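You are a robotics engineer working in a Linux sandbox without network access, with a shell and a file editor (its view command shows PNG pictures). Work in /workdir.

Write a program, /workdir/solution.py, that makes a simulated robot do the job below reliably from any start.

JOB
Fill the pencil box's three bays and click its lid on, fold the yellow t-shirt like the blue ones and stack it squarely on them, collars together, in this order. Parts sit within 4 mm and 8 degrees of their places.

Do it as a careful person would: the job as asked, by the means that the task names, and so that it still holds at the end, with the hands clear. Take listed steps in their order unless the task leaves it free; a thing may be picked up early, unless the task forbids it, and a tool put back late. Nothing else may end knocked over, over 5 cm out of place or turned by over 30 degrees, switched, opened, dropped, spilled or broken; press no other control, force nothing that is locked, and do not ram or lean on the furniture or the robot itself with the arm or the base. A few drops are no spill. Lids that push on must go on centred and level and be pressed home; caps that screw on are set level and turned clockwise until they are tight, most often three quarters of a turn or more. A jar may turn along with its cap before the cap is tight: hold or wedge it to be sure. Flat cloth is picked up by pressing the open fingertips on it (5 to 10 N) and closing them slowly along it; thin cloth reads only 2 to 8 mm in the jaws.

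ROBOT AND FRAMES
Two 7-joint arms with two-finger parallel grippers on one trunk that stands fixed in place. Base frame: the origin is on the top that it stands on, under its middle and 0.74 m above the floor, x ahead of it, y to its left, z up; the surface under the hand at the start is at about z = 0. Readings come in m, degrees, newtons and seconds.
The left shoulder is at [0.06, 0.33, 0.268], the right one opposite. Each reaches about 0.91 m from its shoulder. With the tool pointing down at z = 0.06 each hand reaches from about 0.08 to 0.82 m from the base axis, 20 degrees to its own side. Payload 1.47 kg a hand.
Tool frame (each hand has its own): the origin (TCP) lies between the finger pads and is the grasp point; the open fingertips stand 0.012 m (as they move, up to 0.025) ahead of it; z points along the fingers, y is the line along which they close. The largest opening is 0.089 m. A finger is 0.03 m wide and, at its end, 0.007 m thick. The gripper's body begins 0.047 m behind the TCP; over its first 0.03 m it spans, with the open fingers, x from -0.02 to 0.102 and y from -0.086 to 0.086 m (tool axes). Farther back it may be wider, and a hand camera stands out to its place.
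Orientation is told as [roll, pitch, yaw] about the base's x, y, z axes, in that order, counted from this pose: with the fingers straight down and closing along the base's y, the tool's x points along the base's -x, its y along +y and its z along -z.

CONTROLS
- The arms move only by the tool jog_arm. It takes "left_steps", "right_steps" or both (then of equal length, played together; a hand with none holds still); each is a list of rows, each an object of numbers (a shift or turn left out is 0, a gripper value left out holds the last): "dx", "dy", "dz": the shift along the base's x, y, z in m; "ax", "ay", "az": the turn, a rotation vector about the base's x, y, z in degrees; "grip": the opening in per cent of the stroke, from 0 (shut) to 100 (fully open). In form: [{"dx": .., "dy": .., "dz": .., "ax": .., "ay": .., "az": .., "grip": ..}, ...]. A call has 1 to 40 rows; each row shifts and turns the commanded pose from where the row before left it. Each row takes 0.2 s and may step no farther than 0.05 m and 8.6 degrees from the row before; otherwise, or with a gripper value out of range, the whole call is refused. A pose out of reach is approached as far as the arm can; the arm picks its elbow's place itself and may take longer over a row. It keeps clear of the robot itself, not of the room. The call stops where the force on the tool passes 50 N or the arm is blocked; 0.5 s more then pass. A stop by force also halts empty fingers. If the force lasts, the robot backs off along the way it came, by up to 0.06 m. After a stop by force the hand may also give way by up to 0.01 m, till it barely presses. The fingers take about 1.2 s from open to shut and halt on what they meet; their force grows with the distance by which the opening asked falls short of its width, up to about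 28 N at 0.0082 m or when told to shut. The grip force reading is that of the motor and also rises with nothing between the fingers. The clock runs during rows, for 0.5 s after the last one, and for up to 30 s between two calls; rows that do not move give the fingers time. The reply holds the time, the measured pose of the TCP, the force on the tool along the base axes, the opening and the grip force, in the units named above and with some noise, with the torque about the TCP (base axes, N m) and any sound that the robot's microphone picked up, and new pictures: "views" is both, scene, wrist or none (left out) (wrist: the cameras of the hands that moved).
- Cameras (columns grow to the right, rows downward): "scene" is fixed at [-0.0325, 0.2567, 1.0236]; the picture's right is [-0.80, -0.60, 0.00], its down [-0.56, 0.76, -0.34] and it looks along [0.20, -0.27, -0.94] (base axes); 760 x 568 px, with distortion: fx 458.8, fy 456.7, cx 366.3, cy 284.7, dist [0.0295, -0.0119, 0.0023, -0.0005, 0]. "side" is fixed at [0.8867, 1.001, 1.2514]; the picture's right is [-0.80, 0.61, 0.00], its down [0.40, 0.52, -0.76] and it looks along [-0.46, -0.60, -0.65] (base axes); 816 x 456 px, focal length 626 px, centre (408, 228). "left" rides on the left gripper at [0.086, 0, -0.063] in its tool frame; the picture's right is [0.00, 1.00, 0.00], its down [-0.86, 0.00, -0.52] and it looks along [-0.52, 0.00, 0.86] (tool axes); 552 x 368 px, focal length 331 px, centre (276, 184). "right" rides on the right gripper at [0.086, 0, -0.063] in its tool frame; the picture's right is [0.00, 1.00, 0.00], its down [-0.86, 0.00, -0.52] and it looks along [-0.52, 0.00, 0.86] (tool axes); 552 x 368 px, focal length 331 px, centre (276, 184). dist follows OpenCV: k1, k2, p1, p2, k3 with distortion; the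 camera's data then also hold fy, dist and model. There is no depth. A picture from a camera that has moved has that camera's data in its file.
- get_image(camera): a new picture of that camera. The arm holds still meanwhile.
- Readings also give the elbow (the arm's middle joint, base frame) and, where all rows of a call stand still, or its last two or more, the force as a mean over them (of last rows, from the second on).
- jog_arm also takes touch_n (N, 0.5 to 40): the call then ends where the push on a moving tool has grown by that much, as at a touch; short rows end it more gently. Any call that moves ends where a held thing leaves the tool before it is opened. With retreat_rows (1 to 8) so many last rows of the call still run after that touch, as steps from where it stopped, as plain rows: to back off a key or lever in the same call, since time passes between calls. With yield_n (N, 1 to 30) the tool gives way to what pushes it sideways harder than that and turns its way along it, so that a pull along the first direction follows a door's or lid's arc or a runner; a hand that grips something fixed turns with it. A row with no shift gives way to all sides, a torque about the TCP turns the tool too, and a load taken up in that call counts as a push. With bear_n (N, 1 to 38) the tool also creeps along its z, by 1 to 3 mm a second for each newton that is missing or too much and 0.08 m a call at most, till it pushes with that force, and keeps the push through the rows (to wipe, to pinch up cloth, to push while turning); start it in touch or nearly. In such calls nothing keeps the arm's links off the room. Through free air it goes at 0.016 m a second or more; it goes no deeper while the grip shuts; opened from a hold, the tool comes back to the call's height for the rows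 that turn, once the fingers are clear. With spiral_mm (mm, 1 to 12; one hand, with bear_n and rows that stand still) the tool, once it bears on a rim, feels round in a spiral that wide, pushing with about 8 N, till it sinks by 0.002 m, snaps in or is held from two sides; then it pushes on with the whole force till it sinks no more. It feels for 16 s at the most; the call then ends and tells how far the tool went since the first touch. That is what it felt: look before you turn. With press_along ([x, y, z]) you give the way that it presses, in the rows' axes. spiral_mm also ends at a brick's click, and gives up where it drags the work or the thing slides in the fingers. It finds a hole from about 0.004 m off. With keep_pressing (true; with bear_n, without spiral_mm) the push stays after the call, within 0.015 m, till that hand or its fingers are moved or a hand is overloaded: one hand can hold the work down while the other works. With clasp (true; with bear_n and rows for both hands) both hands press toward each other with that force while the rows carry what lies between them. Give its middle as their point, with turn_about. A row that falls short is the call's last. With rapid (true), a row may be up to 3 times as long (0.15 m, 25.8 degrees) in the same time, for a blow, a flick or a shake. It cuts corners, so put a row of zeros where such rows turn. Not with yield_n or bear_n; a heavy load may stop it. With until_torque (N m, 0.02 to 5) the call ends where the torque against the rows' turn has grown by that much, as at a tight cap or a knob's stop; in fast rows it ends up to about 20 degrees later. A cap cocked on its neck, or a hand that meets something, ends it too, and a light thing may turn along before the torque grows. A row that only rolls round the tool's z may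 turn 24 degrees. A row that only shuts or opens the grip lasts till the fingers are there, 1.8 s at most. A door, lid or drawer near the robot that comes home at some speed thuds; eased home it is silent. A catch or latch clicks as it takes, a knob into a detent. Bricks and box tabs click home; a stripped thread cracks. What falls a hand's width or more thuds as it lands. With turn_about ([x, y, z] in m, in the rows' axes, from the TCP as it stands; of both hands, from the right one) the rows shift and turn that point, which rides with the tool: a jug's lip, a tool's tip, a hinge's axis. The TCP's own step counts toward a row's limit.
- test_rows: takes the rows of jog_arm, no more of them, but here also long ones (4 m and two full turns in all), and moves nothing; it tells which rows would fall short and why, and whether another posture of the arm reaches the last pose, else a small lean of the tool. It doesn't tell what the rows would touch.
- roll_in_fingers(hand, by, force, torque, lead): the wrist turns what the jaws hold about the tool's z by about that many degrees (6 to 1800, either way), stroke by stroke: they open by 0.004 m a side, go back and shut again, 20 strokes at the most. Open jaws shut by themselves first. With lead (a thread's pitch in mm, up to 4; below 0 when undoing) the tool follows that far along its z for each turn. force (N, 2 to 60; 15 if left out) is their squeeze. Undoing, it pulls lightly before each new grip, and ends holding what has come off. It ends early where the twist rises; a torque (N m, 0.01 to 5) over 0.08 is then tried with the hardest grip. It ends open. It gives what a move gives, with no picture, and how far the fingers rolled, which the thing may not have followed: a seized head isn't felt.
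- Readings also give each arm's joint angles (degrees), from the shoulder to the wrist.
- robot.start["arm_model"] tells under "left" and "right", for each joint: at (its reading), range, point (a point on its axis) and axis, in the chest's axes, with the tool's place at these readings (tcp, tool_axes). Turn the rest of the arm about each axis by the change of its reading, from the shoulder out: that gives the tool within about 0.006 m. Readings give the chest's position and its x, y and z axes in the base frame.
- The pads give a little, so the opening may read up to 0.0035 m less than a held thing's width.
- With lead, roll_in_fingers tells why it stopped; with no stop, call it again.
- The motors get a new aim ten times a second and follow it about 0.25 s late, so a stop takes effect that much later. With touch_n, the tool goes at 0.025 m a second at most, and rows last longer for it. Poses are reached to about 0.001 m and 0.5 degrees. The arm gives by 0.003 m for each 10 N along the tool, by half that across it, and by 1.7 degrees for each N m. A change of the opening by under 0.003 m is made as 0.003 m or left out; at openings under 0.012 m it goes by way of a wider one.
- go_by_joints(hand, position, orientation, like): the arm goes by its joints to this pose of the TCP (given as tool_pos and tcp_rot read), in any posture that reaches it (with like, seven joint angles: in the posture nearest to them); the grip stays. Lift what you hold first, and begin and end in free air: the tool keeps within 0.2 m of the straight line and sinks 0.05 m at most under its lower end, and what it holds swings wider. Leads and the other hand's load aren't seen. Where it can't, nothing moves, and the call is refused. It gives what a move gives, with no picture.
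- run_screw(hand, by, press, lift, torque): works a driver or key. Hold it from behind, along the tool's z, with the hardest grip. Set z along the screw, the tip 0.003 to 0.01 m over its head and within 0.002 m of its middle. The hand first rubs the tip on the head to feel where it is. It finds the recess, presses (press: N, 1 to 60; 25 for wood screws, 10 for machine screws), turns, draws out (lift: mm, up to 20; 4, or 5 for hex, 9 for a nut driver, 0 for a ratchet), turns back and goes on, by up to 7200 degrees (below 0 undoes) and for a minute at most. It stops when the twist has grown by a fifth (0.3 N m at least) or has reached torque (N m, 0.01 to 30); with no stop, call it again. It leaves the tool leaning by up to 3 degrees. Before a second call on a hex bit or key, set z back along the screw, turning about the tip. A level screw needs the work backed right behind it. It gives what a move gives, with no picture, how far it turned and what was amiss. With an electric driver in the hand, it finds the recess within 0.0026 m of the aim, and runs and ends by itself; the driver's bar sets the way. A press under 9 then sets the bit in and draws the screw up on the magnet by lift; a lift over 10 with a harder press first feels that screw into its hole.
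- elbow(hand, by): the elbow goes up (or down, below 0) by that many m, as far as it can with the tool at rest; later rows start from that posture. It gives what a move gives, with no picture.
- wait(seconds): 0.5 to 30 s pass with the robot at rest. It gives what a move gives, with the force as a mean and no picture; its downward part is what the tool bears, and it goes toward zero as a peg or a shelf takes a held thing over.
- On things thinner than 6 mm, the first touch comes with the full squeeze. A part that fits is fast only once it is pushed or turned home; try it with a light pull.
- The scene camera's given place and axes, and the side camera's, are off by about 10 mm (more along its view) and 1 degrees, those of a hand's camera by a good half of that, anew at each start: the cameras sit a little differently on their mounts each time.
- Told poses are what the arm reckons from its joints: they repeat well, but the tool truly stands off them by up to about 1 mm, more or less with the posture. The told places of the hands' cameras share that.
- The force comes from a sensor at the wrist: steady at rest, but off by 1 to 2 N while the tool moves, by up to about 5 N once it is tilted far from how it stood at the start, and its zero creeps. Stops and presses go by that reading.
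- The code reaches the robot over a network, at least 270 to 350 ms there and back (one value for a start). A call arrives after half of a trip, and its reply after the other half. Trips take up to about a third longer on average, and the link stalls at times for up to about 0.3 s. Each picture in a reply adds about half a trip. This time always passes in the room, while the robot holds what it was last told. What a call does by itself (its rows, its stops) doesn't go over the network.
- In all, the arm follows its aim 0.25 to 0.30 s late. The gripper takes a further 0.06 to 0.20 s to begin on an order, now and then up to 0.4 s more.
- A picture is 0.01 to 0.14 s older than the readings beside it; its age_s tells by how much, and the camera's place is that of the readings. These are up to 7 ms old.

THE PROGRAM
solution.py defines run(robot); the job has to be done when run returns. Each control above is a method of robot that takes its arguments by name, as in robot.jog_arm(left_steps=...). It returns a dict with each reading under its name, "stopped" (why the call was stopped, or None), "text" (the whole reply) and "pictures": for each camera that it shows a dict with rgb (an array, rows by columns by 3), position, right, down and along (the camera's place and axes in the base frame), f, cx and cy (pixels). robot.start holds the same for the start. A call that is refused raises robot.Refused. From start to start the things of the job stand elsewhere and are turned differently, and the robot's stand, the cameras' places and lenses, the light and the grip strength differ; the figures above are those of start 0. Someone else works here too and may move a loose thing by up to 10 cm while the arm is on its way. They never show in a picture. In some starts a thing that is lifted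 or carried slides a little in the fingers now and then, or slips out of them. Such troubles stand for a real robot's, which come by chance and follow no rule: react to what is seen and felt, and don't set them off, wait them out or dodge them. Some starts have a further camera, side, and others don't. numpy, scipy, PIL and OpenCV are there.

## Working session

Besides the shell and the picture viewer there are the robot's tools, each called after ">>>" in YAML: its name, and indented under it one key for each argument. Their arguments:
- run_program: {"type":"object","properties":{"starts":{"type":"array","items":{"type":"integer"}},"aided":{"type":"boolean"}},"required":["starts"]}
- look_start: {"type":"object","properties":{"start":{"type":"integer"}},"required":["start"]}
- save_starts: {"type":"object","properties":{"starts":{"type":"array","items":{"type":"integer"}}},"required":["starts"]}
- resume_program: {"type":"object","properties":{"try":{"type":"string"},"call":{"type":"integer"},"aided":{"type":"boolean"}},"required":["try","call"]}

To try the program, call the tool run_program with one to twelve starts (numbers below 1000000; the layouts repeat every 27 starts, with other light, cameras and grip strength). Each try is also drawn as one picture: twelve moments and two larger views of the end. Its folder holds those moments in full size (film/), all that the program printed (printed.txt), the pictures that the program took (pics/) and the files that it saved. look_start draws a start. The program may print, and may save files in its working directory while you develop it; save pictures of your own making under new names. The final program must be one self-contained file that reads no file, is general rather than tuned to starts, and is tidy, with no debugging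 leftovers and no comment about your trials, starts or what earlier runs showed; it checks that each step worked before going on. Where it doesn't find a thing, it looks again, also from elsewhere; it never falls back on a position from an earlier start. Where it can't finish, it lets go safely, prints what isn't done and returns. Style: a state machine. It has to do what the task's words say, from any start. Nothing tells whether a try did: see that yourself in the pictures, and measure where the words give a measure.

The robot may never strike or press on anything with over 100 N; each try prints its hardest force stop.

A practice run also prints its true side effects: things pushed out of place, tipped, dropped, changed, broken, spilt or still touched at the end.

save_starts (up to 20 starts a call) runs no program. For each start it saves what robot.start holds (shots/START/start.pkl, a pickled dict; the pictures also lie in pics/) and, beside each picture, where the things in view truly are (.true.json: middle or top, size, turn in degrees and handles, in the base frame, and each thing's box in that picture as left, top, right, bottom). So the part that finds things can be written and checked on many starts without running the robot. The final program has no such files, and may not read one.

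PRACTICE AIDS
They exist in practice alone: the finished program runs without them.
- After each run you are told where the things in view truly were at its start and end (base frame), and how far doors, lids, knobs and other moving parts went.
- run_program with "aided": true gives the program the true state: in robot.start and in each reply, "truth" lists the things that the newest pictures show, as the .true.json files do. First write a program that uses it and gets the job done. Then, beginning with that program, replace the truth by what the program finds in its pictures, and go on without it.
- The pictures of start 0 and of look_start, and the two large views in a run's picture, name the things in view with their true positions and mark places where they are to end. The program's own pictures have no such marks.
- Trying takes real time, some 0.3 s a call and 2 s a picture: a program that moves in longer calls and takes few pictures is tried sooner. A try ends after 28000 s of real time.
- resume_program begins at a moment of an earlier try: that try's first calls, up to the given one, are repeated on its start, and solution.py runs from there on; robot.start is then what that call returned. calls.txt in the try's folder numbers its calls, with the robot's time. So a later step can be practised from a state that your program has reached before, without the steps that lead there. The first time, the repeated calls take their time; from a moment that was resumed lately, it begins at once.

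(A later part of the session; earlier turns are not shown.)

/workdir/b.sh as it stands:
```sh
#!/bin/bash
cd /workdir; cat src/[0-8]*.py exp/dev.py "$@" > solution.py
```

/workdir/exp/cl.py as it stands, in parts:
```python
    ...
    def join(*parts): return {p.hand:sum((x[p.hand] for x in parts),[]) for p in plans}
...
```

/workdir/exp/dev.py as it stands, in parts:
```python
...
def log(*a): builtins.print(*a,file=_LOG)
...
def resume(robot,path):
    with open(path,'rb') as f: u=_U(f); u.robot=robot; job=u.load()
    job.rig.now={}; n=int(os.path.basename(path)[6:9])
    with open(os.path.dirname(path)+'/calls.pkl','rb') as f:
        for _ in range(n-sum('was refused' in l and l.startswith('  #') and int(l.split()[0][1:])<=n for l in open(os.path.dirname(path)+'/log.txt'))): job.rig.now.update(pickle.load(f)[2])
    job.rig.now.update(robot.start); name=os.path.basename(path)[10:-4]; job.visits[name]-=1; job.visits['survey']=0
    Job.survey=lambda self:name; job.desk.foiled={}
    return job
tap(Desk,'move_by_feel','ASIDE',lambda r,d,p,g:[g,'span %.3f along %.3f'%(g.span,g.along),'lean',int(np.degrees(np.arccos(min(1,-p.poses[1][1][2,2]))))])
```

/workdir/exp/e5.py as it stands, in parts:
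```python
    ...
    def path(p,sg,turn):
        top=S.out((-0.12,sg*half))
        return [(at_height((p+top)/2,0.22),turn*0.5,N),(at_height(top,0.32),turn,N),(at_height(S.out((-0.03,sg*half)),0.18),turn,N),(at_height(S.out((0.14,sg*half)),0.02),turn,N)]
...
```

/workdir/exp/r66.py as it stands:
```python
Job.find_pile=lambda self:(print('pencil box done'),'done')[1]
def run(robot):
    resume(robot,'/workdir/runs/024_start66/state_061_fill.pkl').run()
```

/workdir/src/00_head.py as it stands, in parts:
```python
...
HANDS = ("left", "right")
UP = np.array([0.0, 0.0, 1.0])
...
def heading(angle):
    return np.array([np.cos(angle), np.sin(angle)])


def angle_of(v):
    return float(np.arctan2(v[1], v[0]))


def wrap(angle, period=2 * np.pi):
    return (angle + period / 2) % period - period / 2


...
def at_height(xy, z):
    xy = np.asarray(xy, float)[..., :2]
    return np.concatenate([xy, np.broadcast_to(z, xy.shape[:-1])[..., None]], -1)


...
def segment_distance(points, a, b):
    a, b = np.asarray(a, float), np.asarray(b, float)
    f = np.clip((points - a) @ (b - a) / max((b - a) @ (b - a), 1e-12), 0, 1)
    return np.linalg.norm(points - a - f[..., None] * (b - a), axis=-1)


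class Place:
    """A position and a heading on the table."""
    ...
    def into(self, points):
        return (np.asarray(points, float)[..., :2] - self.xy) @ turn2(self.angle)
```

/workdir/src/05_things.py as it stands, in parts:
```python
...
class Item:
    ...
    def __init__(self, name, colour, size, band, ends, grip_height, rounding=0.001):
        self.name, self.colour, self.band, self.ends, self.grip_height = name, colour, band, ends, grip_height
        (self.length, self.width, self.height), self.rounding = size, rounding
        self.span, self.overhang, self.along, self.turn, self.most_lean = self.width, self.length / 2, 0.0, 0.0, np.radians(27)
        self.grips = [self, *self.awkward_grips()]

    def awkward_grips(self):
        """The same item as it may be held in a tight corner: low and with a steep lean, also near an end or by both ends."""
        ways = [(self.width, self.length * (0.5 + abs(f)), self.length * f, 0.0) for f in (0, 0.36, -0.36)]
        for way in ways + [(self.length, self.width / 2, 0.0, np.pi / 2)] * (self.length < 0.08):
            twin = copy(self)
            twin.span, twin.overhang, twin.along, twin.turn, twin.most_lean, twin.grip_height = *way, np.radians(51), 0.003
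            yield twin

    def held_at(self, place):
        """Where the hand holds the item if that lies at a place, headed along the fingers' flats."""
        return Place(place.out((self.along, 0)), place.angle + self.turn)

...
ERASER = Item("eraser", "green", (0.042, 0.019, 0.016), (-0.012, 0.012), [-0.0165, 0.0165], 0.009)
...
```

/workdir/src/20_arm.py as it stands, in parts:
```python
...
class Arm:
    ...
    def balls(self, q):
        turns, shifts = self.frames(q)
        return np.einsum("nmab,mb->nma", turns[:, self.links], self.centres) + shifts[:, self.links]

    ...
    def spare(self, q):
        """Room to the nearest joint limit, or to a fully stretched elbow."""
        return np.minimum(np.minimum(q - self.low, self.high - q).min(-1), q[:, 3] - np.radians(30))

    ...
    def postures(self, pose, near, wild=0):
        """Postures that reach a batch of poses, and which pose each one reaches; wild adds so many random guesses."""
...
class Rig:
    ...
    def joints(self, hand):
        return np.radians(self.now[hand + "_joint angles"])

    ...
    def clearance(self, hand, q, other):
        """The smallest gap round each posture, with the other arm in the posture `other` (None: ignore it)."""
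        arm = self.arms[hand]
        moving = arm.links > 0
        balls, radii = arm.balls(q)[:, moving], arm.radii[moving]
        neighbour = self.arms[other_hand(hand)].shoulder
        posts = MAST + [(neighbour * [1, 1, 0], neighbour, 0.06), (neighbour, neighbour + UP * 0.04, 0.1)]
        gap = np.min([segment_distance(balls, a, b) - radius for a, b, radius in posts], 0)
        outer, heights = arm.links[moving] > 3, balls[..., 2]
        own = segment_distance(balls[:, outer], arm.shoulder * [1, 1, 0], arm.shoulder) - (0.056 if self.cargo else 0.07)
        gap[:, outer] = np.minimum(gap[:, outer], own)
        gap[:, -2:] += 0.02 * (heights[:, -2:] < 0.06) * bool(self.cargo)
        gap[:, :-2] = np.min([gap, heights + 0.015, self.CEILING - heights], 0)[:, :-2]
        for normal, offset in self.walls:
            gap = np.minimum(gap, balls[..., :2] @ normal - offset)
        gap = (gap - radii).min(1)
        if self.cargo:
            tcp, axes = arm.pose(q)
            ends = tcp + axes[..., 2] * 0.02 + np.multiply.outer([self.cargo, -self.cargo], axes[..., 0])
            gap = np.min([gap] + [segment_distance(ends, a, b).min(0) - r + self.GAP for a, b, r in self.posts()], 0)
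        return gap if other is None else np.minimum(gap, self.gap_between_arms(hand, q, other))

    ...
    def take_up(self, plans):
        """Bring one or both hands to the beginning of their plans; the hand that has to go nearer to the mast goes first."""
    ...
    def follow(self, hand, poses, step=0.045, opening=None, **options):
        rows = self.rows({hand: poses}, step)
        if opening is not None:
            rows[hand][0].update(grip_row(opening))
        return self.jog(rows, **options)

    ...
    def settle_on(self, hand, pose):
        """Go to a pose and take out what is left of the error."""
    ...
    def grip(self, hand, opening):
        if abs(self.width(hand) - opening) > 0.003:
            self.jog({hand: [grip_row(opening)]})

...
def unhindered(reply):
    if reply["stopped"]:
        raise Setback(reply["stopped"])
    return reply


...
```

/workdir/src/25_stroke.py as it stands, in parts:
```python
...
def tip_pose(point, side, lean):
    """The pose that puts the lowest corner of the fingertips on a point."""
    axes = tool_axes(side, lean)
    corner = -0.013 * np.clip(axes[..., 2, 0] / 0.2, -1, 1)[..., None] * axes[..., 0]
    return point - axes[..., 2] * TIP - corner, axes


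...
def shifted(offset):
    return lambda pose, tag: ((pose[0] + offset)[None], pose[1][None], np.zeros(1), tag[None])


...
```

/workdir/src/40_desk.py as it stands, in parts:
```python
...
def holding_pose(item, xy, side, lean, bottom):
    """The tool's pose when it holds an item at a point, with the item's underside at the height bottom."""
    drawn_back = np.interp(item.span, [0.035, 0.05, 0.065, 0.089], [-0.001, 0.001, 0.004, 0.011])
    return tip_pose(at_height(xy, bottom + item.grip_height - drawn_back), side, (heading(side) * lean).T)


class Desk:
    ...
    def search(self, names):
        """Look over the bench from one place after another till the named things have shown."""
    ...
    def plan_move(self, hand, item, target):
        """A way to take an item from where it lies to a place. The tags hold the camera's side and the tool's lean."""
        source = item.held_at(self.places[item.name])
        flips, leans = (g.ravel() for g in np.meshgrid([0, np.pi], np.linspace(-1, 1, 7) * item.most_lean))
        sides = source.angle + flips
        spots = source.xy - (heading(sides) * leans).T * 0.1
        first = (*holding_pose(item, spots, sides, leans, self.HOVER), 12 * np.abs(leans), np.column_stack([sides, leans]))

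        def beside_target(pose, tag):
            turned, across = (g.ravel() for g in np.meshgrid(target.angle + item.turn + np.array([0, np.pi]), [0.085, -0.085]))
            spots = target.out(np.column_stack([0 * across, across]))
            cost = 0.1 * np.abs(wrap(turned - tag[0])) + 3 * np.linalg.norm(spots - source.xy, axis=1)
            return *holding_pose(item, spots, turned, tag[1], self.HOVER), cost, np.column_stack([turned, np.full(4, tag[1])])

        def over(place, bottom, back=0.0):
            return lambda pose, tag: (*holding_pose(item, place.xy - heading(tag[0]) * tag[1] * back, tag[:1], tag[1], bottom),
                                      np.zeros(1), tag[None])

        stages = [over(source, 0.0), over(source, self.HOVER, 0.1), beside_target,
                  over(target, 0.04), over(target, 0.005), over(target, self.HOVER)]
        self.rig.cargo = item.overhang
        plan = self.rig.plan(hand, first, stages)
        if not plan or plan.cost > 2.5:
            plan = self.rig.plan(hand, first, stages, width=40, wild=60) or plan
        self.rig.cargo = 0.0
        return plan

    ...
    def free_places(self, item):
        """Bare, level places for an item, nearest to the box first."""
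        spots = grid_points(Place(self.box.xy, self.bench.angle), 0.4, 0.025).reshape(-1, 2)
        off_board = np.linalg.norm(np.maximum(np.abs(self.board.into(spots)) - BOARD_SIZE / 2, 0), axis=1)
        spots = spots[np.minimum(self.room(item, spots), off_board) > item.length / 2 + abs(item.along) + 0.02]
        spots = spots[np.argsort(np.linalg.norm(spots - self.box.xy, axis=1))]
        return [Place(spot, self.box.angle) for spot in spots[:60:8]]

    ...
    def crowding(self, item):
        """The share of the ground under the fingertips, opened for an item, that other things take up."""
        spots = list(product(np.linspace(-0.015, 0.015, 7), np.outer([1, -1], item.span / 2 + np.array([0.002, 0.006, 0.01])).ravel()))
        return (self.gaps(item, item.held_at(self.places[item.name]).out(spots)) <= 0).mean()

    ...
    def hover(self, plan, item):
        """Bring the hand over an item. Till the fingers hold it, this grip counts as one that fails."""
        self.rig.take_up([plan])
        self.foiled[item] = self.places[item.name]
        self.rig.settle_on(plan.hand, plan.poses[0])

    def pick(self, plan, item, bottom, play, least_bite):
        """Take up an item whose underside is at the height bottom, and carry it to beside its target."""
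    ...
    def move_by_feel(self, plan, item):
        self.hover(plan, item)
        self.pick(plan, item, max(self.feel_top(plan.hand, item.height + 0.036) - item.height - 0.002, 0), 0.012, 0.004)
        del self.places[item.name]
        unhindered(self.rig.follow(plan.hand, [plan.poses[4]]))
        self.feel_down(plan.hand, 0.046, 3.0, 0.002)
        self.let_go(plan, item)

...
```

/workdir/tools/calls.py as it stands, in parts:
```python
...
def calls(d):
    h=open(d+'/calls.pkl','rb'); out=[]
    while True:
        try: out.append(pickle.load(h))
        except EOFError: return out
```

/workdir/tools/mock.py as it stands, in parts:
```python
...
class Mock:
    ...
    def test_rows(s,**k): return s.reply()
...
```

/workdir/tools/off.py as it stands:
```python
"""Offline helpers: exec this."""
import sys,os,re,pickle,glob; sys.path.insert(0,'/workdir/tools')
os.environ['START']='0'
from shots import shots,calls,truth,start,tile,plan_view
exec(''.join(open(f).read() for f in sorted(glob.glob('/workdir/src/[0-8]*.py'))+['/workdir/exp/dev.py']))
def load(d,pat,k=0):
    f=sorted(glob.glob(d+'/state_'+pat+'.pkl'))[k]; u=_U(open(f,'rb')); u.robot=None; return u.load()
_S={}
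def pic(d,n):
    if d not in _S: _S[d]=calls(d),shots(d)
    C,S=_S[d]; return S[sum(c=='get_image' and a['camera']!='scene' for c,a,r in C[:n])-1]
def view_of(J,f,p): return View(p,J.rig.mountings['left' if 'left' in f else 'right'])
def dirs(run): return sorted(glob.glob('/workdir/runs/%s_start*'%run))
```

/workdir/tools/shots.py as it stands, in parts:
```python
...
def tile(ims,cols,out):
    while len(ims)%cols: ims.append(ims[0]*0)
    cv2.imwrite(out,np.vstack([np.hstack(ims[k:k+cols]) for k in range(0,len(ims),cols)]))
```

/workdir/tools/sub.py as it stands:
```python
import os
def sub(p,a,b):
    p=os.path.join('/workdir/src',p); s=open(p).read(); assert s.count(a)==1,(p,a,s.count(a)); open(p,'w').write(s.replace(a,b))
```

```bash
cd /workdir && head -30 runs/025_start66/log.txt | cut -c1-200; cat > /tmp/t2.py <<'EOF'
exec(open('/workdir/tools/off.py').read())
d='/workdir/runs/025_start66'
J=load(d,'*_fill',1); D=J.desk; rig=J.rig; rig.now={}
C=calls(d)
for c,a,r in C[:5]: rig.now.update(r)
print(D.places,D.hands,[a.shoulder for a in rig.arms.values()], rig.walls)
for g in ERASER.grips:
    src=g.held_at(D.places['eraser'])
    flips, leans = (x.ravel() for x in np.meshgrid([0, np.pi], np.linspace(-1, 1, 7) * g.most_lean))
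    pose=holding_pose(g,np.tile(src.xy,(14,1)),src.angle+flips,leans,0.0)
    for hand in HANDS:
        q,w=rig.arms[hand].postures(pose,rig.joints(hand),60)
        if not len(q): print(g.span,g.along,hand,'none'); continue
        rig.cargo=g.overhang
        gap=rig.clearance(hand,q,None); ok=rig.arms[hand].spare(q)>0.06
        print(g.span,round(g.along,3),hand,round(D.crowding(g),2),[(int(np.degrees(leans[k])),int(flips[k]),round(float(gap[(w==k)&ok].max()),3)) for k in range(14) if ((w==k)&ok).any()])
EOF
python3 /tmp/t2.py; ls runs/025_start66/pics | head -5
```

```text
STATE fill 4 call 0 real 153 t 104.7
  #1 go_by_joints real 3.3 (157) t=107.0  ('l', [0.0797, 0.4689, 0.0926], [0.1, 0.2, 0.2], 0.0888)
  #2 jog_arm real 2.6 (160) t=108.0  ('l', [0.0795, 0.4693, 0.0925], [0.1, 0.0, 0.4], 0.0888)
  #3 get_image real 1.5 (162) t=None 
  #4 go_by_joints real 3.4 (165) t=111.0  ('l', [0.2406, 0.4961, 0.3883], [-0.2, 0.2, 0.1], 0.0888)
  #5 go_by_joints real 5.7 (171) t=114.0  ('l', [0.1722, 0.4411, 0.1201], [0.1, 0.0, 0.0], 0.0888)
  #6 go_by_joints real 4.3 (175) t=115.7  ('l', [0.0817, 0.4677, 0.1053], [0.1, 0.2, 0.6], 0.0888)
  #7 jog_arm real 1.7 (177) t=116.8  ('l', [0.0822, 0.4679, 0.1054], [-0.1, 0.1, 0.3], 0.0888)
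  #8 jog_arm real 2.1 (179) t=117.9  ('l', [0.0829, 0.4676, 0.1051], [-0.1, 0.2, 0.2], 0.0888)
  #9 jog_arm real 1.8 (181) t=119.1  ('l', [0.0817, 0.4668, 0.1052], [0.0, 0.1, 0.2], 0.0888)
  #10 jog_arm real 2.8 (184) t=121.4  ('l', [0.0817, 0.4668, 0.1051], [0.0, 0.2, 0.1], 0.0)
  #11 jog_arm real 3.1 (187) t=122.5  ('l', [0.082, 0.4671, 0.0839], [0.1, 0.0, 0.1], 0.0)
  #12 jog_arm real 11.8 (199) t=129.3  ('l', [0.0819, 0.4675, 0.0387], [-0.1, 0.1, 0.3], 0.0)
  #13 jog_arm real 2.8 (202) t=130.6  ('l', [0.082, 0.4666, 0.1051], [-0.3, 0.0, 0.0], 0.0)
TOP 0.0101
  #14 jog_arm real 3.4 (205) t=132.6  ('l', [0.082, 0.4666, 0.1049], [-0.2, 0.1, 0.2], 0.0544)
  #15 jog_arm real 1.4 (206) t=133.9 a pose was out of reach ('l', [0.0797, 0.4171, 0.0634], [0.1, 0.1, 0.3], 0.0544)
SETBACK fill a pose was out of reach
  #16 jog_arm real 1.5 (208) t=134.9 a pose was out of reach ('l', [0.0804, 0.4181, 0.0696], [0.1, 0.1, 0.4], 0.0544)
STATE overview 3 call 16 real 208 t 134.9
  #17 go_by_joints real 2.5 (211) t=136.8  ('l', [0.2176, 0.4357, 0.1015], [-0.1, 0.0, -0.1], 0.0544)
  #18 go_by_joints real 6.3 (217) t=140.0  ('l', [0.3218, 0.4257, 0.4072], [0.0, 0.0, 0.3], 0.0544)
  #19 jog_arm real 4.5 (221) t=142.5  ('l', [0.3221, 0.4268, 0.4084], [-0.1, 0.1, 0.1], 0.0888)
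  #20 get_image real 1.4 (223) t=None 
BOARD (0.354, 0.340, -140.0)
BENCH [0.692 0.254] -134.0
STATE fill 5 call 20 real 224 t 142.5
SETBACK fill the hands cannot reach the work as it lies
STATE overview 4 call 20 real 234 t 142.5
  #21 jog_arm real 18.0 (252) t=155.4  ('l', [0.3221, 0.4268, 0.4081], [-0.2, 0.0, 0.2], 0.0888)
{'glue stick': (0.375, 0.370, -138.2), 'highlighter': (0.315, 0.385, -139.8), 'lid': (0.387, 0.302, 39.7), 'eraser': (0.080, 0.407, 0.0)} ['left', 'right'] [array([0.06 , 0.33 , 0.268]), array([ 0.06 , -0.33 ,  0.268])] [(array([-0.695, -0.719]), -0.8568902379385546), (array([-0.719,  0.695]), -0.54584938366873), (array([0.695, 0.719]), -0.6381097620614457)]
0.019 0.0 left 0.07 [(-27, 0, -0.03), (-27, 3, -0.06), (-18, 0, -0.041), (-18, 3, -0.062), (8, 3, -0.051), (17, 0, -0.062), (17, 3, -0.041), (27, 0, -0.06), (27, 3, -0.03)]
0.019 0.0 right none
0.019 0.0 left 0.07 [(-51, 0, -0.009), (-51, 3, -0.039), (-34, 0, -0.023), (-34, 3, -0.053), (-17, 0, -0.042), (-17, 3, -0.062), (16, 0, -0.062), (16, 3, -0.042), (33, 0, -0.053), (33, 3, -0.023), (51, 0, -0.039), (51, 3, -0.009)]
0.019 0.0 right none
0.019 0.015 left 0.0 [(-51, 0, -0.004), (-51, 3, -0.047), (-34, 0, -0.011), (-17, 0, -0.029), (-17, 3, -0.054), (0, 0, -0.042), (0, 3, -0.042), (16, 0, -0.054), (16, 3, -0.029), (33, 0, -0.061), (33, 3, -0.011), (51, 0, -0.047), (51, 3, 0.005)]
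0.019 0.01512 right none
0.019 -0.015 left 0.14 [(-51, 0, -0.021), (-51, 3, -0.029), (-34, 0, -0.035), (-34, 3, -0.041), (-17, 0, -0.054), (-17, 3, -0.06), (16, 0, -0.06), (16, 3, -0.054), (33, 0, -0.041), (33, 3, -0.035), (51, 0, -0.029), (51, 3, -0.021)]
0.019 -0.01512 right none
0.042 0.0 left 0.0 [(-51, 0, -0.005), (-51, 3, -0.085), (-34, 0, 0.014), (-17, 0, -0.029), (16, 3, -0.058), (33, 3, -0.03), (51, 0, -0.085), (51, 3, 0.009)]
0.042 0.0 right 0.0 [(-51, 3, -0.089), (-34, 3, -0.089), (-17, 3, -0.127), (16, 0, -0.127), (33, 0, -0.089), (51, 0, -0.089)]
082_left.json
082_left.png
103_left.json
103_left.png
107_left.json
```

```bash
cd /workdir && cat > /tmp/t3.py <<'EOF'
exec(open('/workdir/tools/off.py').read())
d='/workdir/runs/025_start66'
C=calls(d)
for k in (13,14,15): print(C[k][1],C[k][2]['text'][:900],'\n')
J=load(d,'*_fill',1); a=J.rig.arms['left']; print(np.degrees(a.low),np.degrees(a.high))
EOF
python3 /tmp/t3.py | cut -c1-1500
```

```text
{'left_steps': [{'grip': 60.810810810810814}]} time_s: 132.6
left_tool_pos: [0.082, 0.4666, 0.1049]
left_tcp_rot: [-0.3, -33.9, -91.5]
left_wrist_force: [-0.2, 0.1, 0.2]
left_mean force: [-0.08, 0.03, 0.24]
left_wrist_torque: [0.0, -0.02, 0.02]
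left_gripper_width: 0.0544
left_grasp_force: 0.1
left_joint angles: [43.2, 39.7, -124.7, 161.2, 25.6, 82.9, -22.5]
left_elbow: [0.2092, 0.2489, 0.5131]
right_tool_pos: [0.2844, 0.0592, 0.2001]
right_tcp_rot: [0.1, 0.1, -121.4]
right_wrist_force: [0.1, 0.2, -0.5]
right_mean force: [0.26, 0.2, -0.37]
right_wrist_torque: [-0.02, 0.01, 0.0]
right_gripper_width: 0.0888
right_grasp_force: 0.1
right_joint angles: [50.2, -2.1, 9.8, 124.1, 0.3, 57.9, 1.2]
right_elbow: [0.079, -0.2931, 0.5631]
left joints allow a turn about the tool's z of: [170.0, -250.0]
chest position: [-0.0002, -0.0001, 0.2682]
chest axes: [[1.0, 0.0, 0.0], [0.0, 1.0, 0.0], [0.0, 0.0, 1.0]] 

{'left_steps': [{'dx': -0.000824586316232577, 'dy': -0.029179271966674858, 'dz': -0.024833461923446307, 'ax': -0.05350829008418308, 'ay': -0.12296084193768904, 'az': -0.04122937829526976}, {'dx': -0.000824586316232577, 'dy': -0.029179271966674858, 'dz': -0.024833461923446307, 'ax': -0.05350829008418308, 'ay': -0.12296084193768904, 'az': -0.04122937829526976}]} time_s: 133.9
left_tool_pos: [0.0797, 0.4171, 0.0634]
left_tcp_rot: [-0.4, -34.2, -92.0]
left_wrist_force: [0.1, 0.1, 0.3]
left_wrist_torque: [0.01, 0.01, -0.01]
left_gripper_width: 0.0544
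left_grasp_force: 0.0
left_joint angles: [50.8, 42.4, -123.1, 172.1, 32.3, 77.4, -23.4]
left_elbow: [0.2051, 0.2209, 0.5041]
left hand out of reach, approached as far as the arm can: row 2 (row 2: the arm would meet the robot's body; short by 0.013 m and 0.0 degrees)
right_tool_pos: [0.2844, 0.0592, 0.2001]
right_tcp_rot: [0.1, 0.1, -121.4]
right_wrist_force: [0.2, 0.2, -0.4]
right_wrist_torque: [-0.02, 0.02, -0.01]
right_gripper_width: 0.0888
right_grasp_force: 0.0
right_joint angles: [50.2, -2.1, 9.8, 124.1, 0.2, 57.9, 1.2]
right_elbow: [0.079, -0.2931, 0.5631]
left joints allow a turn about the tool's z of: [0.0, 0.0]
chest position: [-0.0002, -0.0001, 0.2682]
chest axes: [[1.0, 0.0, 0.0], [0.0, 1.0 

{'left_steps': [{'dx': 0.0, 'dy': 0.0, 'dz': 0.016715225920846486, 'ax': 0.0, 'ay': 0.0, 'az': 0.0}, {'dx': 0.0, 'dy': 0.0, 'dz': 0.016715225920846486, 'ax': 0.0, 'ay': 0.0, 'az': 0.0}, {'dx': 0.0, 'dy': 0.0, 'dz': 0.016715225920846486, 'ax': 0.0, 'ay': 0.0, 'az': 0.0}]} time_s: 134.9
left_tool_pos: [0.0804, 0.4181, 0.0696]
left_tcp_rot: [-0.3, -34.1, -92.0]
left_wrist_force: [0.1, 0.1, 0.4]
left_wrist_torque: [0.02, 0.03, 0.0]
left_gripper_width: 0.0544
left_grasp_force: 0.1
left_joint angles: [51.4, 44.0, -124.4, 171.7, 31.7, 79.4, -23.6]
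left_elbow: [0.2081, 0.215, 0.4989]
left hand out of reach, approached as far as the arm can: row 1 (row 1: the arm would meet the robot's body; short by 0.01 m and 0.0 degrees)
right_tool_pos: [0.2844, 0.0593, 0.2]
right_tcp_rot: [0.1, 0.1, -121.4]
right_wrist_force: [0.3, 0.2, -0.4]
right_wrist_torque: [-0.02, 0.04, -0.01]
right_gripper_width: 0.0888
right_grasp_force: 0.1
right_joint angles: [50.2, -2.1, 9.8, 124.1, 0.2, 57.9, 1.2]
right_elbow: [0.079, -0.2931, 0.5631]
left joints allow a turn about the tool's z of: [0.0, 0.0]
chest position: [-0.0002, -0.0001, 0.2682]
chest axes: [[1.0, 0.0, 0.0], [0.0, 1.0, 0.0], 

[-175. -116. -175.   -3. -175.  -95. -175.] [175. 118. 175. 181. 175. 178. 175.]
```

```bash
cd /workdir && cat > /tmp/t4.py <<'EOF'
import json,numpy as np
rng=np.random.default_rng(0); tot={}
for s in range(27):
    T={}
    for cam in ('scene','left','right','side'):
        try: T.update({t['name']:t for t in json.load(open('/workdir/shots/%d/pics/000_%s.true.json'%(s,cam)))['things']})
        except Exception: pass
    out=[]
    for n in ('school eraser','flat highlighter','small glue stick','pencil box lid','pencil box'):
        if n not in T: out.append('   ?   '); continue
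        p=np.array(T[n]['centre'][:2]); P=np.array([(0.06,0.33),(0.06,-0.33),(0,0)])
        a=rng.uniform(0,6.283,4000); r=rng.uniform(0.03,0.1,4000); q=p+np.c_[np.cos(a),np.sin(a)]*r[:,None]
        d=np.linalg.norm(q[:,None]-P,axis=2).min(1); d=d[d>0.073]
        tot.setdefault(n,[]).append([(d<x).mean() for x in (0.09,0.1,0.12)])
        out.append('%.3f/%d'%(np.linalg.norm(P-p,axis=1).min(),np.linalg.norm(P-p,axis=1).argmin()))
    print(s,*out)
for n in tot: print(n,np.mean(tot[n],0).round(3))
EOF
python3 /tmp/t4.py; for r in 022 023 024; do for d in runs/${r}_start*; do grep -h "SETBACK \(fill\|cover\)" $d/log.txt | head -2 | cut -c1-70 | tr '\n' '|' | sed "s|^|$d |"; echo; done; done | grep SETBACK
```

```text
0 0.383/1 0.171/1 0.300/1 0.237/1 0.348/2
1 0.397/1 0.245/2 0.249/2 0.195/2 0.306/2
2 0.215/2 0.248/2 0.250/2 0.196/2 0.328/2
3 0.159/1 0.326/2 0.308/1 0.244/1 0.405/2
4 0.340/2 0.245/2 0.249/2 0.195/2 0.310/2
5 0.477/2 0.290/2 0.286/1 0.233/1 0.331/2
6 0.357/1 0.157/2 0.295/2 0.239/1 0.328/2
7 0.155/1 0.248/2 0.245/2 0.189/2 0.328/2
8 0.437/1 0.323/2 0.296/1 0.235/1 0.372/2
9 0.212/2 0.329/2 0.300/1 0.237/1 0.400/2
10 0.385/2 0.246/2 0.233/2 0.178/2 0.300/2
11 0.233/2 0.446/2 0.300/1 0.237/1 0.407/2
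12 0.141/0 0.260/0 0.315/0 0.326/0 0.244/0
13 0.328/0 0.254/0 0.311/0 0.326/0 0.188/0
14 0.234/2 0.329/2 0.300/1 0.237/1 0.405/2
15 0.398/1 0.393/2 0.245/2 0.192/2 0.286/2
16 0.207/2 0.329/2 0.300/1 0.237/1 0.391/2
17 0.226/0 0.261/0 0.319/0 0.334/0 0.168/0
18 0.174/2 0.175/2 0.249/2 0.195/2 0.351/2
19 0.174/2 0.271/2 0.249/2 0.195/2 0.298/2
20 0.434/2 0.235/2 0.241/2 0.190/2 0.305/2
21 0.120/1 0.240/2 0.243/2 0.190/2 0.338/2
22 0.154/1 0.245/2 0.249/2 0.195/2 0.281/2
23 0.104/2 0.246/2 0.244/2 0.187/2 0.318/2
24 0.172/2 0.276/2 0.245/2 0.191/2 0.317/2
25 0.224/0 0.247/2 0.251/2 0.198/2 0.292/2
26 0.545/0 0.241/0 0.395/0 0.399/0 0.289/0
school eraser [0.02  0.035 0.072]
flat highlighter [0.003 0.007 0.016]
small glue stick [0. 0. 0.]
pencil box lid [0.001 0.004 0.029]
pencil box [0.001 0.003 0.008]
runs/022_start0 SETBACK fill the eraser is no longer where it was|SETBACK fill the eraser is no longer where it was|
runs/022_start11 SETBACK fill stopped in row 5 (right hand): the held thing left the to|SETBACK fill the eraser is no longer where it was|
runs/022_start21 SETBACK fill the eraser is no longer where it was|SETBACK cover the lid did not go into its place|
runs/022_start22 SETBACK fill something is in the way of the fingers at the highlighter|SETBACK fill the highlighter is no longer where it was|
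runs/022_start23 SETBACK fill the eraser is not properly in the fingers|SETBACK fill the eraser is no longer where it was|
runs/022_start4 SETBACK fill the eraser does not lie down in its bay|SETBACK fill the eraser is no longer where it was|
runs/023_start7 SETBACK fill the glue stick is not properly in the fingers|SETBACK fill the glue stick is no longer where it was|
runs/024_start20 SETBACK fill the eraser is not properly in the fingers|SETBACK fill the eraser is no longer where it was|
runs/024_start24 SETBACK cover the lid did not go into its place|
runs/024_start66 SETBACK fill the eraser is not properly in the fingers|SETBACK fill the eraser is no longer where it was|
runs/024_start70 SETBACK cover stopped in row 5 (left hand): the held thing left the to|
```

```bash
cd /workdir && cat > exp/r66b.py <<'EOF'
import re
def run(robot):
    job=resume(robot,'/workdir/runs/024_start66/state_061_fill.pkl'); rig=job.rig; hand='left'
    col=rig.arms[hand].shoulder[:2]; out=heading(np.radians(76))
    for name,side,lean in (('cam out 20',0,20),('cam out 34',0,34),('cam out 45',0,45),('cam out 60',0,60),('ridge 34',90,34),('ridge -34',-90,34),('diag 45',45,45),('diag -45',-45,45)):
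        sides=np.array([angle_of(out)+np.radians(side)]); leans=-out[None]*np.radians(lean)
        first=(*tip_pose(at_height(col+out*0.16,0.06),sides,leans),np.zeros(1),np.zeros((1,1)))
        plan=rig.plan(hand,first,[shifted(-UP*0.03)],wild=60)
        if not plan: log(name,'no plan'); continue
        try: rig.take_up([plan]); rig.settle_on(hand,plan.poses[0])
        except Setback as e: log(name,e); continue
        for opening in (0.0,0.054):
            rig.grip(hand,opening); res=[]
            for z in (0.003,0.016,0.04):
                rows=[{'dz':z-0.06}]+[{'dx':-out[0]*0.005,'dy':-out[1]*0.005}]*24
                t=robot.test_rows(left_steps=rows)['text']
                m=re.search(r'rows? (\d+)',t); res.append((z,round(0.16-0.005*(int(m.group(1))-2),3) if m else None))
            log('PROBE',name,opening,res,t[:260].replace('\n',' '),np.degrees(rig.joints(hand)).round())
EOF
./b.sh exp/r66b.py
```

```text
(no output)
```

>>> resume_program:
  try: "024_start66"
  call: 61
  aided: true

```text
start 66: the program ran to its end; ended at 196 s after 85 calls; force stops 0; side effects: none; picture: runs/026_start66/film.png
truly, at the start (base frame, m): pencil box middle [0.257, 0.474, 0.007], turned -124.0 degrees; flat highlighter middle [0.314, 0.384, 0.014], turned -140.0 degrees; small glue stick middle [0.373, 0.369, 0.016], turned -140.0 degrees; school eraser middle [0.117, 0.459, 0.008], turned -4.0 degrees; pencil box lid middle [0.385, 0.3, 0.019], turned -140.0 degrees; yellow t-shirt middle [0.143, 0.033, 0.032], its own corners (two of the hem, then the upper outer ends) [[0.103, 0.102, 0.001], [0.143, 0.041, 0.001], [0.079, -0.056, 0.001], [0.186, 0.118, 0.001]], the middle of its top edge [0.162, -0.052, 0.005], 20% lying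 open; school things board middle [0.353, 0.338, 0.006], turned -140.0 degrees
truly, at the end (base frame, m): pencil box middle [0.257, 0.474, 0.007], turned -124.0 degrees; flat highlighter middle [0.314, 0.384, 0.014], turned -140.0 degrees; small glue stick middle [0.373, 0.369, 0.016], turned -140.0 degrees; school eraser middle [0.079, 0.406, 0.008], turned -3.0 degrees; pencil box lid middle [0.385, 0.3, 0.019], turned -140.0 degrees; yellow t-shirt middle [0.143, 0.033, 0.032], its own corners (two of the hem, then the upper outer ends) [[0.103, 0.102, 0.001], [0.143, 0.041, 0.001], [0.079, -0.056, 0.001], [0.186, 0.118, 0.001]], the middle of its top edge [0.162, -0.052, 0.005], 20% lying open; school things board middle [0.353, 0.338, 0.006], turned -140.0 degrees
```

```bash
cd /workdir && grep -v "^  #" runs/026_start66/log.txt | cut -c1-420
```

```text
PROBE cam out 20 0.0 [(0.003, 0.095), (0.016, 0.095), (0.04, 0.1)] left hand would fall short: row 14, 15, 16, 17, 18, 19, 20, 21, 22, 23, 24, 25 (row 14: the arm would meet the robot's body; short by 0.004 m and 0.0 degrees; no clear posture reaches the last pose from here) [-75. -35.  -2. 171.  -1.  64.   0.]
PROBE cam out 20 0.054 [(0.003, 0.095), (0.016, 0.095), (0.04, 0.095)] left hand would fall short: row 15, 16, 17, 18, 19, 20, 21, 22, 23, 24, 25 (row 15: the arm would meet the robot's body; short by 0.005 m and 0.0 degrees; no clear posture reaches the last pose from here) [-75. -35.  -2. 171.  -1.  64.   0.]
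PROBE cam out 34 0.0 [(0.003, 0.085), (0.016, 0.095), (0.04, 0.095)] left hand would fall short: row 15, 16, 17, 18, 19, 20, 21, 22, 23, 24, 25 (row 15: the arm would meet the robot's body; short by 0.004 m and 0.0 degrees; no clear posture reaches the last pose from here) [-74. -15.  -2. 159.  -0.  70.   0.]
PROBE cam out 34 0.054 [(0.003, 0.085), (0.016, 0.095), (0.04, 0.095)] left hand would fall short: row 15, 16, 17, 18, 19, 20, 21, 22, 23, 24, 25 (row 15: the arm would meet the robot's body; short by 0.003 m and 0.0 degrees; no clear posture reaches the last pose from here) [-74. -15.  -2. 159.  -0.  70.   0.]
PROBE cam out 45 0.0 [(0.003, 0.08), (0.016, 0.09), (0.04, 0.09)] left hand would fall short: row 16, 17, 18, 19, 20, 21, 22, 23, 24, 25 (row 16: the arm would meet the robot's body; short by 0.005 m and 0.0 degrees; no clear posture reaches the last pose from here) [-74.  -3.  -2. 150.  -0.  77.  -0.]
PROBE cam out 45 0.054 [(0.003, 0.08), (0.016, 0.09), (0.04, 0.09)] left hand would fall short: row 16, 17, 18, 19, 20, 21, 22, 23, 24, 25 (row 16: the arm would meet the robot's body; short by 0.005 m and 0.0 degrees; no clear posture reaches the last pose from here) [-74.  -3.  -2. 150.  -0.  77.  -0.]
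cam out 60 no plan
PROBE ridge 34 0.0 [(0.003, 0.08), (0.016, 0.075), (0.04, 0.08)] left hand would fall short: row 18, 19, 20, 21, 22, 23, 24, 25 (row 18: the arm would meet the robot's body; short by 0.003 m and 0.0 degrees; no clear posture reaches the last pose from here) [-76. -12.   1. 158.  -0.  68.  90.]
PROBE ridge 34 0.054 [(0.003, 0.1), (0.016, 0.1), (0.04, 0.1)] left hand would fall short: row 14, 15, 16, 17, 18, 19, 20, 21, 22, 23, 24, 25 (row 14: the arm would meet the robot's body; short by 0.004 m and 0.0 degrees; no clear posture reaches the last pose from here) [-76. -12.   1. 158.  -0.  68.  90.]
PROBE ridge -34 0.0 [(0.003, 0.08), (0.016, 0.075), (0.04, 0.08)] left hand would fall short: row 18, 19, 20, 21, 22, 23, 24, 25 (row 18: the arm would meet the robot's body; short by 0.003 m and 0.0 degrees; no clear posture reaches the last pose from here) [-75. -12.  -1. 158.  -0.  68. -89.]
PROBE ridge -34 0.054 [(0.003, 0.1), (0.016, 0.1), (0.04, 0.1)] left hand would fall short: row 14, 15, 16, 17, 18, 19, 20, 21, 22, 23, 24, 25 (row 14: the arm would meet the robot's body; short by 0.005 m and 0.0 degrees; no clear posture reaches the last pose from here) [-75. -12.  -1. 158.  -0.  68. -89.]
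PROBE diag 45 0.0 [(0.003, 0.075), (0.016, 0.09), (0.04, 0.09)] left hand would fall short: row 16, 17, 18, 19, 20, 21, 22, 23, 24, 25 (row 16: the arm would meet the robot's body; short by 0.005 m and 0.0 degrees; no clear posture reaches the last pose from here) [-78.  -2.   3. 150.   1.  76.  46.]
PROBE diag 45 0.054 [(0.003, 0.1), (0.016, 0.1), (0.04, 0.1)] left hand would fall short: row 14, 15, 16, 17, 18, 19, 20, 21, 22, 23, 24, 25 (row 14: the arm would meet the robot's body; short by 0.004 m and 0.0 degrees; no clear posture reaches the last pose from here) [-78.  -2.   3. 150.   1.  76.  46.]
PROBE diag -45 0.0 [(0.003, 0.075), (0.016, 0.08), (0.04, 0.08)] left hand would fall short: row 18, 19, 20, 21, 22, 23, 24, 25 (row 18: the arm would meet the robot's body; short by 0.005 m and 0.0 degrees; no clear posture reaches the last pose from here) [-72.  -1.  -6. 150.  -1.  77. -46.]
PROBE diag -45 0.054 [(0.003, 0.1), (0.016, 0.1), (0.04, 0.1)] left hand would fall short: row 14, 15, 16, 17, 18, 19, 20, 21, 22, 23, 24, 25 (row 14: the arm would meet the robot's body; short by 0.005 m and 0.0 degrees; no clear posture reaches the last pose from here) [-72.  -1.  -6. 150.  -1.  77. -46.]
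```

```bash
cd /workdir && cat > /tmp/e3.py <<'EOF'
import sys; sys.path.insert(0,'/workdir/tools')
from sub import sub
sub('20_arm.py','(0.056 if self.cargo else 0.07)','0.07')
sub('20_arm.py','gap[:, -2:] += 0.02 * (heights[:, -2:] < 0.06) * bool(self.cargo)','gap[:, -2:] += 0.008 * bool(self.cargo)')
sub('05_things.py','''        self.span, self.overhang, self.along, self.turn, self.most_lean = self.width, self.length / 2, 0.0, 0.0, np.radians(27)
''','''        self.span, self.overhang, self.hold, self.most_lean = self.width, self.length / 2, Place((0, 0), 0), np.radians(27)
''')
sub('05_things.py','''        ways = [(self.width, self.length * (0.5 + abs(f)), self.length * f, 0.0) for f in (0, 0.36, -0.36)]
        for way in ways + [(self.length, self.width / 2, 0.0, np.pi / 2)] * (self.length < 0.08):
            twin = copy(self)
            twin.span, twin.overhang, twin.along, twin.turn, twin.most_lean, twin.grip_height = *way, np.radians(51), 0.003
''','''        across = [(self.width, self.length * (0.5 + abs(f)), Place((self.length * f, 0), 0)) for f in (0, 0.36, -0.36)]
        by_ends = [(self.length, self.width / 2 + abs(y), Place((0, y), np.pi / 2)) for y in (0, 0.012, -0.012)]
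        for way in across + by_ends * (self.length < 0.08):
            twin = copy(self)
            twin.span, twin.overhang, twin.hold, twin.most_lean, twin.grip_height = *way, np.radians(51), 0.003
''')
sub('05_things.py','Place(place.out((self.along, 0)), place.angle + self.turn)','Place(place.out(self.hold.xy), place.angle + self.hold.angle)')
sub('40_desk.py','target.angle + item.turn','target.angle + item.hold.angle')
sub('40_desk.py','item.length / 2 + abs(item.along) + 0.02','item.length / 2 + np.linalg.norm(item.hold.xy) + 0.02')
sub('40_desk.py','''        self.hover(plan, item)
        self.pick(plan, item, max(''','''        self.hover(plan, item)
        unhindered(self.rig.follow(plan.hand, [(plan.poses[1][0] + UP * (item.height + 0.04), plan.poses[1][1])], opening=0.0))
        self.pick(plan, item, max(''')
EOF
python3 /tmp/e3.py; sed -i "s/'span %.3f along %.3f'%(g.span,g.along)/g.hold/" exp/dev.py; sed -i 's/g.span,g.along/g.hold/; s/g.span,round(g.along,3)/g.hold/' /tmp/t2.py; cat >> /tmp/t2.py <<'EOF'
g=ERASER.grips[5]; src=g.held_at(D.places['eraser']); pose=holding_pose(g,np.tile(src.xy,(14,1)),src.angle+flips,leans,0.0)
a=rig.arms['left']; q,w=a.postures(pose,rig.joints('left'),60)
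for k in (13,):
    for qq in q[w==k][:3]:
        b=a.balls(qq[None])[0]; print(np.degrees(qq).round(), (segment_distance(b,a.shoulder*[1,1,0],a.shoulder)-0.07-a.radii)[a.links>3])
EOF
python3 /tmp/t2.py | grep -v "right none" | tail -9
```

```text
(0.000, 0.000, 90.0) left 0.0 [(-51, 0, -0.005), (-51, 3, -0.099), (-34, 0, -0.002), (-17, 0, -0.043), (16, 3, -0.072), (33, 3, -0.044), (51, 0, -0.099), (51, 3, -0.005)]
(0.000, 0.000, 90.0) right 0.0 [(-51, 3, -0.089), (-34, 3, -0.089), (-17, 3, -0.127), (16, 0, -0.127), (33, 0, -0.089), (51, 0, -0.089)]
(0.000, 0.012, 90.0) left 0.0 [(-51, 0, -0.005), (-51, 3, -0.098), (-34, 0, 0.01), (-17, 0, -0.031), (0, 0, -0.058), (16, 3, -0.066), (33, 3, -0.033), (51, 0, -0.098), (51, 3, 0.006)]
(0.000, 0.012, 90.0) right 0.0 [(-51, 3, -0.088), (-34, 3, -0.088), (-17, 3, -0.12), (16, 0, -0.12), (33, 0, -0.088), (51, 0, -0.088)]
(0.000, -0.012, 90.0) left 0.17 [(-51, 0, -0.007), (-51, 3, -0.094), (-34, 0, -0.014), (-34, 3, -0.096), (-17, 0, -0.054), (16, 3, -0.073), (33, 3, -0.055), (51, 0, -0.094), (51, 3, -0.017)]
(0.000, -0.012, 90.0) right 0.17 [(-51, 3, -0.084), (-34, 3, -0.086), (-17, 3, -0.13), (16, 0, -0.129), (33, 0, -0.086), (51, 0, -0.084)]
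[-132.    8.   44.  159.   -2.   66. -173.] [0.128 0.13  0.172 0.136 0.115 0.053 0.006 0.089 0.051 0.073 0.06  0.049 0.038 0.017 0.009]
[-147.   12.   58.  159.   -6.   66. -170.] [0.126 0.133 0.172 0.136 0.115 0.053 0.006 0.089 0.051 0.073 0.06  0.049 0.038 0.017 0.009]
[  32.  -12. -122.  159.   -7.   66. -169.] [0.126 0.133 0.172 0.136 0.115 0.053 0.006 0.089 0.051 0.073 0.06  0.049 0.038 0.017 0.009]
```

```bash
cd /workdir && python3 - <<'EOF'
import sys; sys.path.insert(0,'/workdir/tools')
from sub import sub
sub('40_desk.py','np.linspace(-1, 1, 7) * item.most_lean','np.linspace(-1, 1, 9) * item.most_lean')
sub('05_things.py','np.radians(51)','np.radians(53)')
EOF
./b.sh exp/r66.py
```

```text
(no output)
```

>>> resume_program:
  try: "024_start66"
  call: 61
  aided: true

```text
start 66: the program ran to its end; ended at 448 s after 197 calls; force stops 0; side effects: none; picture: runs/027_start66/film.png
truly, at the start (base frame, m): pencil box middle [0.257, 0.474, 0.007], turned -124.0 degrees; flat highlighter middle [0.314, 0.384, 0.014], turned -140.0 degrees; small glue stick middle [0.373, 0.369, 0.016], turned -140.0 degrees; school eraser middle [0.117, 0.459, 0.008], turned -4.0 degrees; pencil box lid middle [0.385, 0.3, 0.019], turned -140.0 degrees; yellow t-shirt middle [0.143, 0.033, 0.032], its own corners (two of the hem, then the upper outer ends) [[0.103, 0.102, 0.001], [0.143, 0.041, 0.001], [0.079, -0.056, 0.001], [0.186, 0.118, 0.001]], the middle of its top edge [0.162, -0.052, 0.005], 20% lying open; school things board middle [0.353, 0.338, 0.006], turned -140.0 degrees
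truly, at the end (base frame, m): pencil box middle [0.258, 0.475, 0.007], turned -124.0 degrees; flat highlighter middle [0.268, 0.469, 0.012], turned -124.0 degrees; small glue stick middle [0.262, 0.501, 0.014], turned -124.0 degrees; school eraser middle [0.226, 0.448, 0.012], turned -124.0 degrees; pencil box lid middle [0.258, 0.475, 0.018], turned -124.0 degrees; yellow t-shirt middle [0.143, 0.033, 0.032], its own corners (two of the hem, then the upper outer ends) [[0.103, 0.102, 0.001], [0.143, 0.041, 0.001], [0.079, -0.056, 0.001], [0.186, 0.118, 0.001]], the middle of its top edge [0.162, -0.052, 0.005], 20% lying open; school things board middle [0.354, 0.337, 0.006], turned -140.0 degrees
pencil box done
```

```bash
cd /workdir && grep -v "^  #\|BOARD\|BENCH" runs/027_start66/log.txt | cut -c1-160 | head -40
```

```text
STATE fill 4 call 0 real 1 t 104.7
STATE overview 3 call 3 real 17 t 111.1
STATE fill 5 call 6 real 26 t 115.2
SETBACK fill the hands cannot reach the work as it lies
STATE overview 4 call 6 real 41 t 115.2
STATE fill 6 call 9 real 69 t 134.7
TOP 0.0126
ASIDE eraser (0.000, 0.012, 90.0) lean 39
STATE overview 5 call 33 real 173 t 194.5
STATE fill 7 call 36 real 185 t 199.6
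TOP 0.0192
STATE fill 8 call 75 real 308 t 261.9
TOP 0.0223
STATE fill 9 call 114 real 414 t 321.5
TOP 0.0191
STATE fill 10 call 152 real 507 t 376.8
STATE check_bays 1 call 152 real 507 t 376.8
MISPLACED set()
STATE cover 1 call 155 real 515 t 381.0
STATE press 1 call 189 real 607 t 433.2
PLANS [('l', 0.2, 0, [0])]
HEARD 193 snap
LIDTOP 0.0305
```

```bash
cd /workdir && cat > /tmp/t5.py <<'EOF'
exec(open('/workdir/tools/off.py').read())
for d in dirs('023')+dirs('024')+dirs('027'):
    T={}
    for c,a,r in calls(d):
        for t in r.get('truth',[]): T[t['name']]=t
    L=open(d+'/log.txt').read()
    b=T['pencil box']; box=Place(b['centre'],np.radians(b['yaw']))
    out=[]
    for n in ('school eraser','small glue stick','flat highlighter','pencil box lid'):
        t=T[n]; out.append('%s %s y%d t%d'%((box.into(t['centre'])*1000).round().astype(int).tolist(),[int(1000*z) for z in t['foot_top_z']],round(np.degrees(wrap(np.radians(t['yaw']-b['yaw'])))),t['tilt']))
    print(d[-10:],b['foot_top_z'],' | '.join(out),re.findall(r'LIDTOP (\S+)',L),re.findall(r'HEARD \d+ (.*)',L))
EOF
python3 /tmp/t5.py
```

```text
023_start0 [0.0, 0.014] [41, -11] [4, 20] y0 t0 | [-25, -13] [2, 25] y0 t11 | [1, 12] [4, 20] y-180 t0 | [0, 0] [4, 30] y0 t0 ['0.0297'] ['snap']
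23_start10 [0.0, 0.014] [41, -13] [4, 20] y-180 t0 | [-24, -11] [2, 26] y0 t18 | [0, 13] [4, 20] y0 t0 | [0, 0] [4, 30] y0 t0 ['0.0289'] ['snap']
23_start14 [0.0, 0.014] [41, -13] [4, 20] y-1 t0 | [-25, -13] [2, 25] y0 t11 | [0, 13] [4, 20] y0 t0 | [0, 0] [4, 30] y0 t0 ['0.0293'] ['snap']
23_start15 [0.0, 0.014] [41, -12] [4, 20] y-180 t0 | [-24, -12] [2, 26] y0 t18 | [0, 12] [4, 20] y-180 t0 | [0, 0] [4, 30] y0 t0 ['0.0293'] ['snap']
23_start16 [0.0, 0.014] [41, -13] [4, 20] y0 t0 | [-25, -13] [2, 25] y-1 t11 | [0, 11] [4, 20] y0 t0 | [0, 0] [4, 30] y0 t0 ['0.0294'] ['snap']
23_start17 [0.0, 0.014] [40, -13] [4, 20] y-180 t0 | [-25, -13] [2, 25] y0 t12 | [-1, 12] [4, 20] y0 t0 | [0, 0] [4, 30] y-180 t0 ['0.0294'] ['snap']
023_start2 [0.0, 0.014] [40, -12] [4, 20] y-180 t0 | [-25, -13] [2, 25] y0 t11 | [1, 12] [4, 20] y0 t0 | [0, 0] [4, 30] y0 t0 ['0.0291'] ['snap']
023_start3 [0.0, 0.014] [41, -11] [4, 20] y-180 t0 | [-25, -12] [2, 25] y1 t11 | [1, 13] [4, 20] y0 t0 | [0, 0] [4, 30] y0 t0 ['0.0293'] ['snap']
023_start4 [0.0, 0.014] [41, -12] [4, 20] y179 t0 | [-24, -12] [2, 25] y0 t11 | [0, 13] [4, 20] y0 t0 | [0, 0] [4, 30] y0 t0 ['0.0294'] ['snap']
023_start7 [0.0, 0.014] [41, -12] [4, 20] y0 t0 | [-24, -12] [0, 27] y0 t34 | [1, 12] [4, 20] y0 t0 | [0, 0] [4, 30] y0 t0 ['0.0288'] ['snap']
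023_start8 [0.0, 0.014] [40, -12] [4, 20] y-180 t0 | [-24, -11] [1, 26] y0 t21 | [-1, 13] [4, 20] y0 t0 | [0, 0] [4, 30] y0 t0 ['0.0299'] ['snap']
023_start9 [0.0, 0.014] [40, -13] [4, 20] y-180 t0 | [-25, -12] [2, 25] y0 t14 | [0, 12] [4, 20] y0 t0 | [0, 0] [4, 30] y-1 t0 ['0.0293'] ['snap']
24_start18 [0.0, 0.014] [40, -13] [4, 20] y-1 t0 | [-25, -11] [2, 25] y-1 t12 | [-1, 13] [4, 20] y0 t0 | [0, 0] [4, 30] y0 t0 ['0.0294'] ['snap']
24_start19 [0.0, 0.014] [39, -11] [4, 20] y0 t0 | [-25, -12] [2, 25] y0 t11 | [0, 13] [4, 20] y0 t0 | [0, 0] [4, 30] y0 t0 ['0.0295'] ['snap']
24_start20 [0.0, 0.014] [107, 53] [6, 25] y8 t90 | [42, 105] [4, 27] y7 t12 | [82, 69] [6, 22] y8 t0 | [71, 173] [6, 32] y7 t0 [] []
24_start24 [0.0, 0.014] [39, -12] [4, 20] y0 t0 | [-25, -13] [2, 25] y0 t11 | [0, 13] [4, 20] y-180 t0 | [0, 0] [4, 30] y0 t0 ['0.0292'] ['snap']
24_start25 [0.0, 0.014] [41, -12] [4, 20] y-179 t0 | [-24, -13] [2, 25] y0 t11 | [0, 14] [4, 20] y0 t0 | [0, 0] [4, 30] y0 t0 ['0.0292'] ['snap']
24_start57 [0.0, 0.014] [41, -12] [4, 20] y-180 t0 | [-24, -13] [2, 25] y0 t11 | [1, 13] [4, 20] y0 t0 | [0, 0] [4, 30] y0 t0 ['0.0290'] ['snap']
24_start62 [0.0, 0.014] [41, -13] [4, 20] y-180 t0 | [-25, -13] [2, 25] y0 t11 | [1, 12] [4, 20] y0 t0 | [0, 0] [4, 30] y0 t0 ['0.0295'] ['snap']
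24_start64 [0.0, 0.014] [40, -13] [4, 20] y-180 t0 | [-25, -12] [2, 26] y0 t16 | [-1, 12] [4, 20] y0 t0 | [0, 0] [4, 30] y0 t0 ['0.0291'] ['snap']
24_start65 [0.0, 0.014] [41, -11] [4, 20] y-180 t0 | [-25, -11] [1, 26] y0 t19 | [0, 13] [4, 20] y-180 t0 | [0, 0] [4, 30] y0 t0 ['0.0293'] ['snap']
24_start66 [0.0, 0.014] [156, -110] [0, 16] y121 t0 | [22, 155] [4, 27] y-16 t11 | [43, 98] [6, 22] y-16 t0 | [73, 203] [6, 32] y-16 t0 [] []
24_start67 [0.0, 0.014] [41, -12] [4, 20] y-180 t0 | [-26, -13] [2, 25] y0 t11 | [-1, 12] [4, 20] y0 t0 | [0, 0] [4, 30] y0 t0 ['0.0295'] ['snap']
24_start70 [0.0, 0.014] [41, -11] [4, 20] y1 t0 | [-25, -12] [2, 26] y0 t17 | [1, 13] [4, 20] y0 t0 | [0, 0] [4, 30] y0 t0 ['0.0293'] ['snap']
27_start66 [0.0, 0.014] [40, -11] [4, 20] y0 t0 | [-24, -11] [2, 25] y0 t12 | [-1, 12] [4, 20] y0 t0 | [0, 0] [5, 31] y0 t0 ['0.0305'] ['snap']
```

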